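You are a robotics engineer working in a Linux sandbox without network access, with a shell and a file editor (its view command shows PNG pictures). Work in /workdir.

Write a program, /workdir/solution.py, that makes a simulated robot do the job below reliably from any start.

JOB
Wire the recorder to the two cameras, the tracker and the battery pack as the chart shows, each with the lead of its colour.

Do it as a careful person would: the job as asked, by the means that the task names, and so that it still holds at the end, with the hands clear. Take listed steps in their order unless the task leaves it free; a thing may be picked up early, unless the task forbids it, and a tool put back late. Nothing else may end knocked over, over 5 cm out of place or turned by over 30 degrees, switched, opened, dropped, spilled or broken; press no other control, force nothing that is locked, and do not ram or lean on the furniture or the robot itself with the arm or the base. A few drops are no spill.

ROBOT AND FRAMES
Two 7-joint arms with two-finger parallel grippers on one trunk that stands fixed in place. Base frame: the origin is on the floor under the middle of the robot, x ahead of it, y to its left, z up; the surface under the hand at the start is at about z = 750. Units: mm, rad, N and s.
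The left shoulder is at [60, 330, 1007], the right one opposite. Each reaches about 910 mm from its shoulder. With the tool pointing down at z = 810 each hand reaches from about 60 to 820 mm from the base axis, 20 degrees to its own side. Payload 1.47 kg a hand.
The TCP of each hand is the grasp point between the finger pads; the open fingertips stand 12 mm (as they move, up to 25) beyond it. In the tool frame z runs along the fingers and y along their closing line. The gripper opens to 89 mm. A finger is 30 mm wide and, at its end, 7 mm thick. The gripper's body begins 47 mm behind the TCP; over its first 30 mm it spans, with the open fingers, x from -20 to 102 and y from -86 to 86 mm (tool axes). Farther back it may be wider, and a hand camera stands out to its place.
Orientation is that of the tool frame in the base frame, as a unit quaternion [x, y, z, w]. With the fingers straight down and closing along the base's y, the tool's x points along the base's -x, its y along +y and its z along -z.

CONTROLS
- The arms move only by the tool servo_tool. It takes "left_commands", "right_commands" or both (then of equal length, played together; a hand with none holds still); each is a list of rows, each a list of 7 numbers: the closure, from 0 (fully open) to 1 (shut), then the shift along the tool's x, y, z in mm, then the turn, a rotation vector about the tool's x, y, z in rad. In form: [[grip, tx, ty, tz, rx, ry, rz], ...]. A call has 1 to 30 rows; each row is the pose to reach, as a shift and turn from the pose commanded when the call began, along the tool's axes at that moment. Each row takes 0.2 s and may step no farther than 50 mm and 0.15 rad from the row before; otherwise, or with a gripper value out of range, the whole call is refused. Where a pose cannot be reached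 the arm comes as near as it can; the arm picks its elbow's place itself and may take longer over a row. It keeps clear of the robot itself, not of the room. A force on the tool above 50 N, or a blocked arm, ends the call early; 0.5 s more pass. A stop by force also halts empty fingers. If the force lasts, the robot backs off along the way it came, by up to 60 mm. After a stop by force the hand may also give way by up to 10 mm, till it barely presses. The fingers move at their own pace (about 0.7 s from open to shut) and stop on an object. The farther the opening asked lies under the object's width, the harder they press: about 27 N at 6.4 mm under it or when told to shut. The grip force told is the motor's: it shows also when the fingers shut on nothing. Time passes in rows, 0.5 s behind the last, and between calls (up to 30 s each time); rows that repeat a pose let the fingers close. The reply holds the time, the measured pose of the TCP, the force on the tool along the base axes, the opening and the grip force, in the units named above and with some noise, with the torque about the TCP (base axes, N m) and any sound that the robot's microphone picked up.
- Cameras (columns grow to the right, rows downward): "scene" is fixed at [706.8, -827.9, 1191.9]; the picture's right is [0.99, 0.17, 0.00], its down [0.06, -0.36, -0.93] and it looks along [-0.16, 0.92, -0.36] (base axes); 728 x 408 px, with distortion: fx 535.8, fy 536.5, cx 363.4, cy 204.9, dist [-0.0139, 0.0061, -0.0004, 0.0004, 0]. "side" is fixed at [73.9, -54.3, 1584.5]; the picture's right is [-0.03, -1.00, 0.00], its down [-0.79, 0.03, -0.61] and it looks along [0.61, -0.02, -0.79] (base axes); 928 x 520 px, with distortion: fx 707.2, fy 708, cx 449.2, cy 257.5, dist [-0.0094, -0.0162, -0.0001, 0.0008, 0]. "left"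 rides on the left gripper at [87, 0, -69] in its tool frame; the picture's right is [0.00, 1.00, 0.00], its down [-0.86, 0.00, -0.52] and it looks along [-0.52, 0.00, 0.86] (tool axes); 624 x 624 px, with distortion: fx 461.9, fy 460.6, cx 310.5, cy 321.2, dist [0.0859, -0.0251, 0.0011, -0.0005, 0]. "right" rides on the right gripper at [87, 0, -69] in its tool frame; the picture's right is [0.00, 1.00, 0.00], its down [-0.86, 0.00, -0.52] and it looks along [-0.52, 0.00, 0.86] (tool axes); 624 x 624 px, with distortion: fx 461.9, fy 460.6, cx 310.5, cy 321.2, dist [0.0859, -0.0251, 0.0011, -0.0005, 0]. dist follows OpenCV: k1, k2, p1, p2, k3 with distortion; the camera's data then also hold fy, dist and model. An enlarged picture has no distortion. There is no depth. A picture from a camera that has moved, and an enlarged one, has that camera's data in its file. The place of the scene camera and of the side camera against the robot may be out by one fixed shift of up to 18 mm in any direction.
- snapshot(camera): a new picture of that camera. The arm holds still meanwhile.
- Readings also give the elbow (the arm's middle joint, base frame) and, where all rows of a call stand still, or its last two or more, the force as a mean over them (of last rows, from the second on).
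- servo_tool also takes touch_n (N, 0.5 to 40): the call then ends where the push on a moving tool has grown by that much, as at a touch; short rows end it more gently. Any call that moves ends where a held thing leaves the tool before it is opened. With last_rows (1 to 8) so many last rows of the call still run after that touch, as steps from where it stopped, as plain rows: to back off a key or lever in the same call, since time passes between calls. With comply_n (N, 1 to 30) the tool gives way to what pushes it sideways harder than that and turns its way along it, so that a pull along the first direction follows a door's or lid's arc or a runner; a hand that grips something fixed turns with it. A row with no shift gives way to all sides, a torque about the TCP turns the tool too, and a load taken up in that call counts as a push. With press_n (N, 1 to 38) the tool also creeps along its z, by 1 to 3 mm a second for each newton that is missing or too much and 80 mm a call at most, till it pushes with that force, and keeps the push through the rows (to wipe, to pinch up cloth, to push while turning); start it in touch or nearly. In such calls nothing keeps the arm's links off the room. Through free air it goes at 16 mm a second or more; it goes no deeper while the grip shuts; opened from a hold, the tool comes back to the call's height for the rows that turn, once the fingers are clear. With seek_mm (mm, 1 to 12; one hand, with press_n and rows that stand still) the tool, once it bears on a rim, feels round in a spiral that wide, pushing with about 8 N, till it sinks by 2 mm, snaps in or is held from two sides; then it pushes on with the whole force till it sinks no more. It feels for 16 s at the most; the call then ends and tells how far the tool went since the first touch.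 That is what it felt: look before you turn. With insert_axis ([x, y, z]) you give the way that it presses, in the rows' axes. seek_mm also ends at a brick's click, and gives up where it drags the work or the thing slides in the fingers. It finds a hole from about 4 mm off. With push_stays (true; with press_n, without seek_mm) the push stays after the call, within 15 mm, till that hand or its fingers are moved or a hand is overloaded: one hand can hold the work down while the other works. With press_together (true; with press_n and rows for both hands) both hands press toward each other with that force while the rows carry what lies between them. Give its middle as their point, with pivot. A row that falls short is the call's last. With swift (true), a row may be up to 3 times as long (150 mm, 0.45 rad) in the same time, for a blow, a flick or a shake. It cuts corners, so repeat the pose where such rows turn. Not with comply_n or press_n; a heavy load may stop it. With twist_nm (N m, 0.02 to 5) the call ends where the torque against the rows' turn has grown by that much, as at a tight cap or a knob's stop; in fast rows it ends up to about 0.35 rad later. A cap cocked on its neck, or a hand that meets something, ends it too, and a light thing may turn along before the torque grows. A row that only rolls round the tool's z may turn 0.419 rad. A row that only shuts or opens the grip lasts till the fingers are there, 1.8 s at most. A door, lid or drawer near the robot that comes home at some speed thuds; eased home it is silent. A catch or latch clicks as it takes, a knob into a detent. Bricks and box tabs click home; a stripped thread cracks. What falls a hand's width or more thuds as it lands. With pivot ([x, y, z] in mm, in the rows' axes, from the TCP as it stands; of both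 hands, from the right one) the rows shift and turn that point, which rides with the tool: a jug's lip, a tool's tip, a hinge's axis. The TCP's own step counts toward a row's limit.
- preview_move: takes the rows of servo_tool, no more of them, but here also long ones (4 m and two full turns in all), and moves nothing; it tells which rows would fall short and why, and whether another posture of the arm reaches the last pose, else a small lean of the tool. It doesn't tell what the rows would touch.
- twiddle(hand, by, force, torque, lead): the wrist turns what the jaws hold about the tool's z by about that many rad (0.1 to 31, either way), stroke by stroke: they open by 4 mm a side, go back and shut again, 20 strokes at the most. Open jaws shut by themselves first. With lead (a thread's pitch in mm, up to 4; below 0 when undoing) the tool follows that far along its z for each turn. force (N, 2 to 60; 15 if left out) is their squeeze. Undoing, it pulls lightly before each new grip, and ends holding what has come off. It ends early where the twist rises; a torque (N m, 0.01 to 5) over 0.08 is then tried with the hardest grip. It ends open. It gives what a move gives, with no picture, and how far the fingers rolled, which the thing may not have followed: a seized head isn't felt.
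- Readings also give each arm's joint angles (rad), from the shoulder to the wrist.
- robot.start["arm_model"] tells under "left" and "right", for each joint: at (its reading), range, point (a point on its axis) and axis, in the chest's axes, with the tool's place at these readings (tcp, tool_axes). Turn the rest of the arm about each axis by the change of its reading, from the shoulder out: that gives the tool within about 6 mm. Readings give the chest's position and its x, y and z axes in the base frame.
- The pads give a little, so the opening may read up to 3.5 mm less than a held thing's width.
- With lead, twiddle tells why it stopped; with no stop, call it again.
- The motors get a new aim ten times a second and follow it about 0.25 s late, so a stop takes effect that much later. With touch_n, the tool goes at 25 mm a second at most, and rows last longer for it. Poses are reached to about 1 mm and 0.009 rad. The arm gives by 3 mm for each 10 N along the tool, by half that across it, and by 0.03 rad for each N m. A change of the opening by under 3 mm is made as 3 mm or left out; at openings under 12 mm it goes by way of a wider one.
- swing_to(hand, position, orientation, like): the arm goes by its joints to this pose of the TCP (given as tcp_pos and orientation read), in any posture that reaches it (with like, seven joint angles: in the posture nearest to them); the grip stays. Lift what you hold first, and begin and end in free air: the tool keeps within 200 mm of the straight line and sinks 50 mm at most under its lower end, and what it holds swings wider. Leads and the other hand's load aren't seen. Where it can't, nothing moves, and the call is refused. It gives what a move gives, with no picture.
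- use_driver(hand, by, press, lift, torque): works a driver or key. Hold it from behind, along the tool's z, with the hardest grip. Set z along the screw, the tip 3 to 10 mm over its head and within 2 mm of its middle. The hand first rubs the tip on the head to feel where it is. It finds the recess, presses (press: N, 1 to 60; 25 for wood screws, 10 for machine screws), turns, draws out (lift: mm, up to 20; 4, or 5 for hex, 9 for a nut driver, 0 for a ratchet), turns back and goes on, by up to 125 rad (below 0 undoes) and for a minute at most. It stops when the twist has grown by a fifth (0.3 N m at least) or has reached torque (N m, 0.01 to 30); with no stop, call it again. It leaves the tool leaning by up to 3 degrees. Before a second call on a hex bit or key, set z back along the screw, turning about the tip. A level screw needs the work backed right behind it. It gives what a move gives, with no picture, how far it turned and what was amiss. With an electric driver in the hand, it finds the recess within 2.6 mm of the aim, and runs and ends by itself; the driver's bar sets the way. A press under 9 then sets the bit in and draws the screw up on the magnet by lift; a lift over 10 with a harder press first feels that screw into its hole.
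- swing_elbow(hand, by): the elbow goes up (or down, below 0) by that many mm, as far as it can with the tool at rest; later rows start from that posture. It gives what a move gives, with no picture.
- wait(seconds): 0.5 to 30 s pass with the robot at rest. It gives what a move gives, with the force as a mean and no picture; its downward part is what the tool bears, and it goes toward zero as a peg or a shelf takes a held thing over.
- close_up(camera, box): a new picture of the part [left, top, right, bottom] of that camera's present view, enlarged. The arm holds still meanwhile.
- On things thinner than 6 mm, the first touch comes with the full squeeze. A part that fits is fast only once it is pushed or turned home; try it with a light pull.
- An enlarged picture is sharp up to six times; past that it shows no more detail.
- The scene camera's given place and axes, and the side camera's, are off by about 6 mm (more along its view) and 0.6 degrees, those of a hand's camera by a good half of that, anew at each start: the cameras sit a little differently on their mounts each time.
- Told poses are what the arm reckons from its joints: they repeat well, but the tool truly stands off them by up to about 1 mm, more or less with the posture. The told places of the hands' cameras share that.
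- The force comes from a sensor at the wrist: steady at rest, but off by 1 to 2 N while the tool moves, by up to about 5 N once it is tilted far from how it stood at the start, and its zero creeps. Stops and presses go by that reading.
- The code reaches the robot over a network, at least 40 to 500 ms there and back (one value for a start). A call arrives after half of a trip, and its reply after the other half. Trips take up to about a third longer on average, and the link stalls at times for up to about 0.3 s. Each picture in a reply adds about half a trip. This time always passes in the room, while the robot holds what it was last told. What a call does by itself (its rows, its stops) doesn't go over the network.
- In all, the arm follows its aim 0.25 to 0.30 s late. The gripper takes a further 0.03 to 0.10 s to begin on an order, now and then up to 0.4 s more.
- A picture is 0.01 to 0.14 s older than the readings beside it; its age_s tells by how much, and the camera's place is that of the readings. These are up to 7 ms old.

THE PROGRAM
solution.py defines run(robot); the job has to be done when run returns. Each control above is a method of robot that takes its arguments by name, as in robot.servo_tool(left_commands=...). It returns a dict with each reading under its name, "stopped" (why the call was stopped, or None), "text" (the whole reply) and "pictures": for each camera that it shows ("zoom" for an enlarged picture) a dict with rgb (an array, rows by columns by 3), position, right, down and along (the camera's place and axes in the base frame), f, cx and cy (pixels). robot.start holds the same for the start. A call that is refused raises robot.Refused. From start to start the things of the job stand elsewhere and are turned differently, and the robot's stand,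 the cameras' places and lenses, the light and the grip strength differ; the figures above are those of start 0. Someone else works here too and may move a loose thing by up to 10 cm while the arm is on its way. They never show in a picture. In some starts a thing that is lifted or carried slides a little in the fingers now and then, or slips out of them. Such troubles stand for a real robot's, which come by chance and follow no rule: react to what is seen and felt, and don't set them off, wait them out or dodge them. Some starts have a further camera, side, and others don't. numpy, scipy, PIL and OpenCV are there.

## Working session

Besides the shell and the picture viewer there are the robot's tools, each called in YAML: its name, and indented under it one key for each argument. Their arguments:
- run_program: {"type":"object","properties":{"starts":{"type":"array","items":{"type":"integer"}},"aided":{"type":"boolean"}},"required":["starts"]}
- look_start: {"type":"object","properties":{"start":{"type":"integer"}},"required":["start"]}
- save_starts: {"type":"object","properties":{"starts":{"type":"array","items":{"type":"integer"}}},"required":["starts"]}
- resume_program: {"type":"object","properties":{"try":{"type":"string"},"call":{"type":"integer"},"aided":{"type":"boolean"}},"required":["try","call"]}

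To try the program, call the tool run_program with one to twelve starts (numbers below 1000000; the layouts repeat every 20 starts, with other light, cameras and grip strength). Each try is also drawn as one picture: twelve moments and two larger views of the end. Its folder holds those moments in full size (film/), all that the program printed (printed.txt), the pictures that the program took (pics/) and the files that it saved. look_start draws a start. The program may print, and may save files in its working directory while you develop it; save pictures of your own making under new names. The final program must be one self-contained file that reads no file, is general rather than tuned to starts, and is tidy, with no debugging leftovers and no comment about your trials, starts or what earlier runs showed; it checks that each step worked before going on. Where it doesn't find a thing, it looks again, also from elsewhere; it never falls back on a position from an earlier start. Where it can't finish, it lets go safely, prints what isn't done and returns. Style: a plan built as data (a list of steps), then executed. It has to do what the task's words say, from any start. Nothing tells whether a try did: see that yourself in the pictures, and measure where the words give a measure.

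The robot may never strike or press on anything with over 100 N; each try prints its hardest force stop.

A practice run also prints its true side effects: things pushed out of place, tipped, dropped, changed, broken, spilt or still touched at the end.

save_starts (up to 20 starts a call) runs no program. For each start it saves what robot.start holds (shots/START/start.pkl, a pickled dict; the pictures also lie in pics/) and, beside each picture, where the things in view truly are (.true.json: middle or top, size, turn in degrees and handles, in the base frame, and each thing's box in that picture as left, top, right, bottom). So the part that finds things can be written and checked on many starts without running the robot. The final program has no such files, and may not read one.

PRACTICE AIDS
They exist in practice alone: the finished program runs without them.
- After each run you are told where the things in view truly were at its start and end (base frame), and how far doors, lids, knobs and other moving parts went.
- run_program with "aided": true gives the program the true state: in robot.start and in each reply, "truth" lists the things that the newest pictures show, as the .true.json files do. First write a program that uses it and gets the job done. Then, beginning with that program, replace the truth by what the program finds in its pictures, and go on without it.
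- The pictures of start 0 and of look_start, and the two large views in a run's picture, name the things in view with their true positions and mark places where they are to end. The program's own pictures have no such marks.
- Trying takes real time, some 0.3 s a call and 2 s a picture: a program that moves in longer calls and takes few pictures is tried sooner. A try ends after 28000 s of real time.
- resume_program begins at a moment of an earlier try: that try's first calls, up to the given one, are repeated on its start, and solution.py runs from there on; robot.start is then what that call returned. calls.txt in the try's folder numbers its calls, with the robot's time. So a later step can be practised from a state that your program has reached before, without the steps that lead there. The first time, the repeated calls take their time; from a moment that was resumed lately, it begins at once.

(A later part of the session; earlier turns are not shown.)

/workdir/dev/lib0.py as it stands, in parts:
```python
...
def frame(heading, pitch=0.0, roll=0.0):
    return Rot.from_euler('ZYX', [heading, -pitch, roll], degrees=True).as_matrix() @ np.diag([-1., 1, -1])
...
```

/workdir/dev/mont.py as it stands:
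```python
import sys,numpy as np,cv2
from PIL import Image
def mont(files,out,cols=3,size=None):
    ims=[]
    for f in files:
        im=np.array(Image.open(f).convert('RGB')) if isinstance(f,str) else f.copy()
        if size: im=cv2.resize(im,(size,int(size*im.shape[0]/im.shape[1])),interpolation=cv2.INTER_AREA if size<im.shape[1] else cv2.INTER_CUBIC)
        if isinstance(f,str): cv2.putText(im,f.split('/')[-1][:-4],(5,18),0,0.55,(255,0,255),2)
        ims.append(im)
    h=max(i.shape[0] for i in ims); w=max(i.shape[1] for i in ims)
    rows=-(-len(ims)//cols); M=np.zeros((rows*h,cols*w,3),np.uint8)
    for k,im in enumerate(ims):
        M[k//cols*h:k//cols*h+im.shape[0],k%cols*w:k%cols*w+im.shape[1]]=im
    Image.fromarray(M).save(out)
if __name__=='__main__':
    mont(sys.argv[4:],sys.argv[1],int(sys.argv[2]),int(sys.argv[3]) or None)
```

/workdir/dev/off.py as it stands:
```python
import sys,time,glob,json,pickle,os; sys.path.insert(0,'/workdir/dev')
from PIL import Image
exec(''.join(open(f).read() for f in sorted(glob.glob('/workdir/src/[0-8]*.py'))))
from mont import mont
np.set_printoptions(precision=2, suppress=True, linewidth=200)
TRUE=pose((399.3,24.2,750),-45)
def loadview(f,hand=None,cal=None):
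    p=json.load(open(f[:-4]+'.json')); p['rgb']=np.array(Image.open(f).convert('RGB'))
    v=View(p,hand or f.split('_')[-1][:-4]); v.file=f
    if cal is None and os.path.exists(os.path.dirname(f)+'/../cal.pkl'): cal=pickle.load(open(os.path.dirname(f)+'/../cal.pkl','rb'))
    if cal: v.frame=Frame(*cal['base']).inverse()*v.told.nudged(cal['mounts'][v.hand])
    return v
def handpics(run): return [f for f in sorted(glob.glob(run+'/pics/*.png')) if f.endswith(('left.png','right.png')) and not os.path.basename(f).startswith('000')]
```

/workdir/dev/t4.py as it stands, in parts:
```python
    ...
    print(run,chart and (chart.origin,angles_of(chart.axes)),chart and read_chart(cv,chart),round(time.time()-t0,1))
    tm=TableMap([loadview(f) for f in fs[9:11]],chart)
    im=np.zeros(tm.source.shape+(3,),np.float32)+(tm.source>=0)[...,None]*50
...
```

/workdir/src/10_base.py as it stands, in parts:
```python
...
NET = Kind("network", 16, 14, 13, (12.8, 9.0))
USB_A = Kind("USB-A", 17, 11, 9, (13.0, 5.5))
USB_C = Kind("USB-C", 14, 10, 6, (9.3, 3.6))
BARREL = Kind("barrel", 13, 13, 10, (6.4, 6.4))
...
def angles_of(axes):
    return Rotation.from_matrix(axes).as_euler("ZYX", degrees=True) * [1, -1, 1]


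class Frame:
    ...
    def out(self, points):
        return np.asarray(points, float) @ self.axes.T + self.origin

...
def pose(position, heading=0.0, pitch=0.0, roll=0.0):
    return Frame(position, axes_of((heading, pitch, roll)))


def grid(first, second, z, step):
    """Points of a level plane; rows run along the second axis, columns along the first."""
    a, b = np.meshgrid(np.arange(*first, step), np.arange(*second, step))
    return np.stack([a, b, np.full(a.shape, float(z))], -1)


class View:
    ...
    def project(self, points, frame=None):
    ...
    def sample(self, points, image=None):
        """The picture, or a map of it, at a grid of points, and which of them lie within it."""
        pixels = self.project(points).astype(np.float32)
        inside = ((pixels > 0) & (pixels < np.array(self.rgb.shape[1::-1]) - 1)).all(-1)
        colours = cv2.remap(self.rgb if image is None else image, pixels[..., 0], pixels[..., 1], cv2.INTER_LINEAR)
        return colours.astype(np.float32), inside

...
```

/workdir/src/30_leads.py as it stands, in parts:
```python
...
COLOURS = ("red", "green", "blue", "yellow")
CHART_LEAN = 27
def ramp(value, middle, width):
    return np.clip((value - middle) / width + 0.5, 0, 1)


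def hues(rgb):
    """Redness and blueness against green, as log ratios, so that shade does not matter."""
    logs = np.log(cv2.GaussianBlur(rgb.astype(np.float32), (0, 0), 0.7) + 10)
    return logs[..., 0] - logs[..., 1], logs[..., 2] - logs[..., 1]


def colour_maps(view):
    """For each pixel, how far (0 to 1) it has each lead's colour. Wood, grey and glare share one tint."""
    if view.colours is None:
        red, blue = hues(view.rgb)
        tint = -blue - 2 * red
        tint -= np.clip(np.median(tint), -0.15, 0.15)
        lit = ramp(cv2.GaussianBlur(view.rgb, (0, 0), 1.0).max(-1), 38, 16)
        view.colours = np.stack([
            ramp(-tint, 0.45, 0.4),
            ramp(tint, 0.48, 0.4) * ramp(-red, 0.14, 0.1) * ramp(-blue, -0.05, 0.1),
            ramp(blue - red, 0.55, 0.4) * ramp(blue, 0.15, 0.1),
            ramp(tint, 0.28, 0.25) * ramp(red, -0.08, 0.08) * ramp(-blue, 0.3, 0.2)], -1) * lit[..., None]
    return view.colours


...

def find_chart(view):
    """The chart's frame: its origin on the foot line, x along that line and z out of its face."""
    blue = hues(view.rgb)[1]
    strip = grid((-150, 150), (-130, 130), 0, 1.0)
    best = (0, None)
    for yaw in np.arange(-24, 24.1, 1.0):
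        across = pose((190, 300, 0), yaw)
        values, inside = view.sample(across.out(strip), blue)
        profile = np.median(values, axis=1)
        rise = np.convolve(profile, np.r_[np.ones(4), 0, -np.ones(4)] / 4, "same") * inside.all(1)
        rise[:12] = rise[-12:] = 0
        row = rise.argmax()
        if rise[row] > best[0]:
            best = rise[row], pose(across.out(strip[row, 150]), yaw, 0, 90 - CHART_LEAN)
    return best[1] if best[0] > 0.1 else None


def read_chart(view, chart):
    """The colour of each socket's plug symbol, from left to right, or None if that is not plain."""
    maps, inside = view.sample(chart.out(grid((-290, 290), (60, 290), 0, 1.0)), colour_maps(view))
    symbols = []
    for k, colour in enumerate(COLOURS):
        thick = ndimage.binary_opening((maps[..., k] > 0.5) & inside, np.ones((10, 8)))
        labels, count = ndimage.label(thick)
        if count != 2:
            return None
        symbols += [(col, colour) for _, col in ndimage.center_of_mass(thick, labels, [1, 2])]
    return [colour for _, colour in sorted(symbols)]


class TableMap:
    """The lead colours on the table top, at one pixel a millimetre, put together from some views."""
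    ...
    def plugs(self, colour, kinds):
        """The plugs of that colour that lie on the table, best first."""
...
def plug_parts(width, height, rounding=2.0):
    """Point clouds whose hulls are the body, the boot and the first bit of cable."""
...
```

View /workdir/v/a.png

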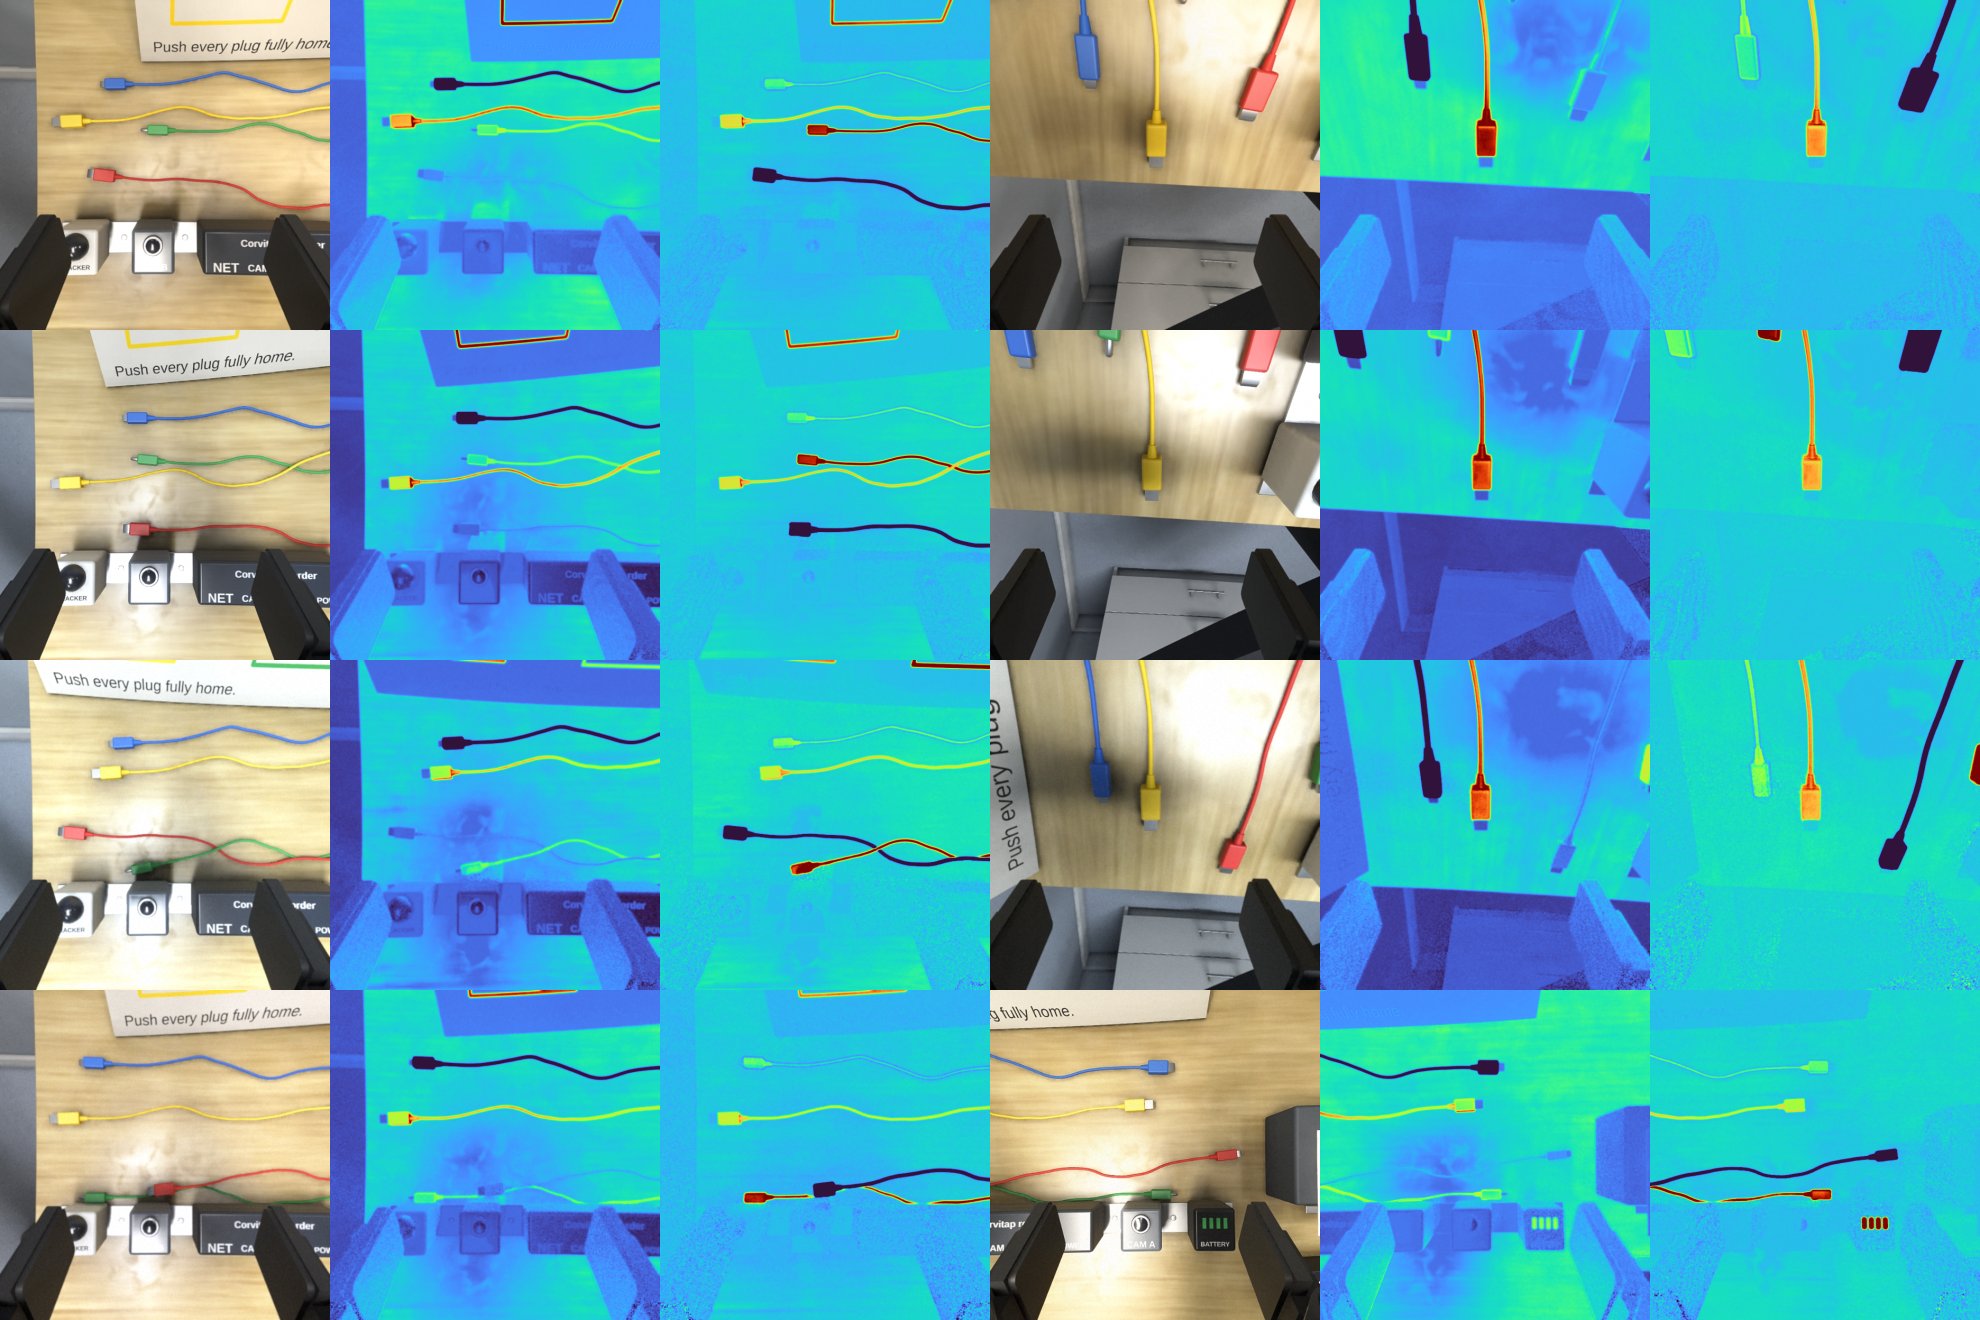

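```bash
cd /workdir; python3 - <<'EOF'
s=open('src/30_leads.py').read()
old=s[s.index('def find_chart'):s.index('def read_chart')]
new='''def find_chart(view):
    """The chart's frame: its origin on the foot line, x along that line and z out of its face."""
    paleness = np.minimum(hues(view.rgb)[1], 0)
    strip = grid((-130, 130), (-130, 130), 0, 1.0)
    best = (0.1, None)
    for yaw in np.arange(-24, 24.1, 1.0):
        across = pose((190, 300, 0), yaw)
        values, inside = view.sample(across.out(strip), paleness)
        step = np.r_[np.linspace(0.2, 1, 9), 0, -np.linspace(1, 0.2, 9)]
        rise = np.convolve(values.mean(1), step / step[:9].sum(), "same") \\
            * ndimage.minimum_filter1d(inside.all(1), len(step), mode="constant")
        if rise.max() > best[0]:
            best = rise.max(), pose(across.out(strip[rise.argmax(), 130]), yaw, 0, 90 - CHART_LEAN)
    return best[1]


'''
s=s.replace(old,new); open('src/30_leads.py','w').write(s)
s=open('dev/t4.py').read()
s=s.replace("    tm=TableMap","    chart=chart or pose((190,285,0),0,0,63)\n    tm=TableMap")
open('dev/t4.py','w').write(s)
EOF
python3 dev/t4.py runs/009_start3 runs/009_start4 runs/009_start7 runs/009_start8 runs/008_start12 runs/008_start8
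```

```text
runs/009_start3 None None 0.4
   red  | USB-A False [ 16. 109.   6.] mf0.14 err [-0.6 -1.1  0.5] -0.3 | USB-C False [393.  62.   5.] mf0.23 err [-0.4 -1.   0. ] -0.6 len 337 cov 0 1.8
   green  | barrel False [470. 167.   6.] mf0.10 err [ 0.2 -0.7  0.5] 0.9 | barrel False [ 87. 169.   6.] mf0.11 err [-0.9 -0.7  0.5] -0.6 len 337 cov 0 0.4
   blue  | USB-C True [ 34. 230.   7.] mf0.16 err [ 1.4 -1.5  2. ] -0.8 | USB-C False [411. 237.   5.] mf0.20 err [-1.6 -0.6  0. ] 0.9 len 337 cov 0 0.9
   yellow  | network False [358. 200.   7.] mf0.12 err [-0.6  0.   0. ] 0.1 | network False [-27. 180.   7.] mf0.15 err [-0.3 -1.   0. ] -0.8 len 335 cov 0 1.0
runs/009_start4 (array([184.07, 367.74,   0.  ]), array([ 5., -0., 63.])) ['yellow', 'blue', 'yellow', 'red', 'blue', 'green', 'red', 'green'] 0.4
   red  | USB-A False [70. 78.  6.] mf0.20 err [ 0.4 -0.4  0.5] -0.7 | USB-A False [452.  67.   6.] mf0.24 err [4.2 1.  0.5] -0.6 len 339 cov 0 1.6
   green  | barrel False [466. 172.   6.] mf0.09 err [3.8 1.8 0.5] 0.5 | barrel False [ 80. 173.   6.] mf0.10 err [ 0.6 -0.5  0.5] -0.5 len 340 cov 6 0.4
   blue  | USB-C False [449. 234.   5.] mf0.19 err [2.7 2.1 0. ] 1.2 | USB-C False [ 68. 230.   5.] mf0.20 err [ 1.2 -0.2  0. ] -0.6 len 341 cov 0 0.9
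   yellow  | network False [352. 194.   7.] mf0.09 err [2.8 2.1 0. ] 0.8 | network False [-24. 142.   7.] mf0.10 err [ 0.5 -0.3  0. ] -0.6 len 339 cov 0 0.8
runs/009_start7 (array([189.3 , 290.02,   0.  ]), array([-4.,  0., 63.])) ['yellow', 'blue', 'yellow', 'red', 'blue', 'green', 'red', 'green'] 0.4
   red  | USB-C False [360.  78.   5.] mf0.14 err [-0.9  2.   0. ] -0.3 | USB-A False [-14. 116.   6.] mf0.16 err [ 0.9 -0.2  0.5] -0.3 len 336 cov 3 1.0
   green  | barrel False [449. 107.   6.] mf0.10 err [-0.1  2.   0.5] -0.2 | barrel False [75. 68.  6.] mf0.16 err [ 0.7 -0.4  0.5] 0.2 len 334 cov 25 0.4
   blue  | USB-C True [ 54. 236.   7.] mf0.16 err [ 2.3 -1.6  2. ] -0.4 | USB-A False [431. 260.   6.] mf0.17 err [0.1 2.7 0.5] 1.1 len 335 cov 0 0.8
   yellow  | network False [ 34. 196.   7.] mf0.12 err [1.2 0.2 0. ] -0.8 | network False [416. 225.   7.] mf0.12 err [0.1 2.1 0. ] 0.9 len 334 cov 0 0.5
runs/009_start8 None None 0.3
   red  | USB-A False [ 83. 122.   6.] mf0.12 err [0.1 0.1 0.5] 0.3 | USB-C False [458.  72.   5.] mf0.22 err [-1.5  0.1  0. ] 0.2 len 335 cov 0 1.7
   green  | barrel False [ -4. 176.   6.] mf0.10 err [-0.6 -0.3  0.5] 0.0 | barrel False [377. 159.   6.] mf0.10 err [-0.8  0.5  0.5] 0.6 len 336 cov 0 0.4
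   blue  | USB-C True [116. 263.   7.] mf0.15 err [ 0.5 -1.3  2. ] -0.2 | USB-C False [488. 196.   5.] mf0.17 err [-2.3  1.7  0. ] 0.8 len 337 cov 8 1.5
   yellow  | network False [362. 242.   7.] mf0.12 err [-1.2  0.3  0. ] 0.7 | network False [-21. 262.   7.] mf0.16 err [ 0.6 -0.7  0. ] -0.6 len 336 cov 0 1.1
runs/008_start12 (array([186.44, 367.91,   0.  ]), array([ 3., -0., 63.])) ['yellow', 'blue', 'yellow', 'red', 'blue', 'green', 'red', 'green'] 0.5
   red  | USB-C False [480. 112.   5.] mf0.18 err [] 0 | USB-A False [100.  68.   6.] mf0.22 err [] 0 len 340 cov 0 2.1
   green  | barrel False [390.  59.   6.] mf0.11 err [] 0 | barrel False [ 6. 57.  6.] mf0.12 err [] 0 len 338 cov 25 0.4
   blue  | USB-C True [  7. 240.   7.] mf0.16 err [] 0 | USB-C False [386. 235.   5.] mf0.20 err [] 0 len 339 cov 0 1.0
   yellow  | network False [170. 346.   7.] mf0.00 err [] 0 | network False [356. 183.   7.] mf0.10 err [] 0 | network False [-30. 165.   7.] mf0.12 err [] 0 len 390 cov 67 0.7
runs/008_start8 (array([190., 404.,   0.]), array([ 0., -0., 63.])) ['yellow', 'blue', 'yellow', 'red', 'blue', 'green', 'red', 'green'] 0.5
   red  | USB-A False [ 82. 120.   6.] mf0.13 err [] 0 | USB-C False [458.  72.   5.] mf0.22 err [] 0 len 336 cov 0 1.7
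   green  | barrel False [ -4. 174.   6.] mf0.09 err [] 0 | barrel False [378. 159.   6.] mf0.11 err [] 0 len 337 cov 0 0.4
   blue  | USB-C True [116. 259.   7.] mf0.16 err [] 0 | USB-C False [488. 196.   5.] mf0.17 err [] 0 len 338 cov 7 0.9
   yellow  | network False [362. 242.   7.] mf0.12 err [] 0 | network False [-20. 259.   7.] mf0.15 err [] 0 len 335 cov 0 0.9
```

```bash
cd /workdir; python3 - <<'EOF'
s=open('src/30_leads.py').read()
s=s.replace('''        rise = np.convolve(values.mean(1), step / step[:9].sum(), "same") \\''','''        profile = ndimage.median_filter(np.median(values, axis=1), 41, mode="nearest")
        rise = np.convolve(profile, step / step[:9].sum(), "same") \\''')
s=s.replace("ramp(blue - red, 0.55, 0.4) * ramp(blue, 0.15, 0.1)","ramp(blue - red, 0.42, 0.3) * ramp(blue, 0.12, 0.1)")
open('src/30_leads.py','w').write(s)
EOF
cat >> dev/off.py <<'EOF'
KINDS=dict(red=[USB_A,USB_C],blue=[USB_A,USB_C],green=[BARREL],yellow=[NET])
def overlay(v,frame,size,S=4,half=None):
    pts=[v.project(frame.out(p)) for p in plug_parts(*size)]; c=np.concatenate(pts[:2]); m=(c.min(0)+c.max(0))/2
    half=half or int((c.max(0)-c.min(0)).max()*.75); o=(m-half).round(); S=400/(2*half)
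    M=np.array([[S,0,-S*o[0]],[0,S,-S*o[1]]]); im=cv2.warpAffine(v.rgb,M,(400,400),flags=cv2.INTER_CUBIC)
    for p in pts: cv2.polylines(im,[(cv2.convexHull(((p-o)*S).astype(np.float32))*16).astype(np.int32)],True,(255,0,255),1,cv2.LINE_AA,4)
    return im
EOF
cat > dev/t5.py <<'EOF'
from off import *
ims=[]
for run in ['runs/009_start3','runs/009_start4','runs/009_start7','runs/009_start8']:
    fs=handpics(run)
    for f in fs[11:14]:
        v=loadview(f); tm=TableMap([v],pose((190,285,0),0,0,63))
        hand=v.frame.origin
        for c in COLOURS:
            for p in tm.plugs(c,KINDS[c]):
                if np.linalg.norm(v.project(p.middle)-[312,230])<70:
                    size=(p.kind.height,p.kind.width) if p.on_side else (p.kind.width,p.kind.height)
                    im=overlay(v,p.frame,size); cv2.putText(im,f'{p.kind.name} {p.on_side} {p.misfit:.2f}',(5,20),0,.6,(0,0,0)); ims.append(im)
for run in ['runs/009_start4','runs/009_start7','runs/008_start8','runs/008_start12']:
    ch=find_chart(loadview(handpics(run)[8])); print(ch.origin,angles_of(ch.axes),read_chart(loadview(handpics(run)[8]),ch))
mont(ims,'v/a.png',4)
EOF
python3 dev/t5.py
```

```text
[189.32 287.02   0.  ] [-3. -0. 63.] ['yellow', 'blue', 'yellow', 'red', 'blue', 'green', 'red', 'green']
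[189.48 290.01   0.  ] [-3. -0. 63.] ['yellow', 'blue', 'yellow', 'red', 'blue', 'green', 'red', 'green']
[190. 319.   0.] [ 0. -0. 63.] ['yellow', 'blue', 'yellow', 'red', 'blue', 'green', 'red', 'green']
[190.63 288.02   0.  ] [ 3. -0. 63.] ['yellow', 'blue', 'yellow', 'red', 'blue', 'green', 'red', 'green']
```

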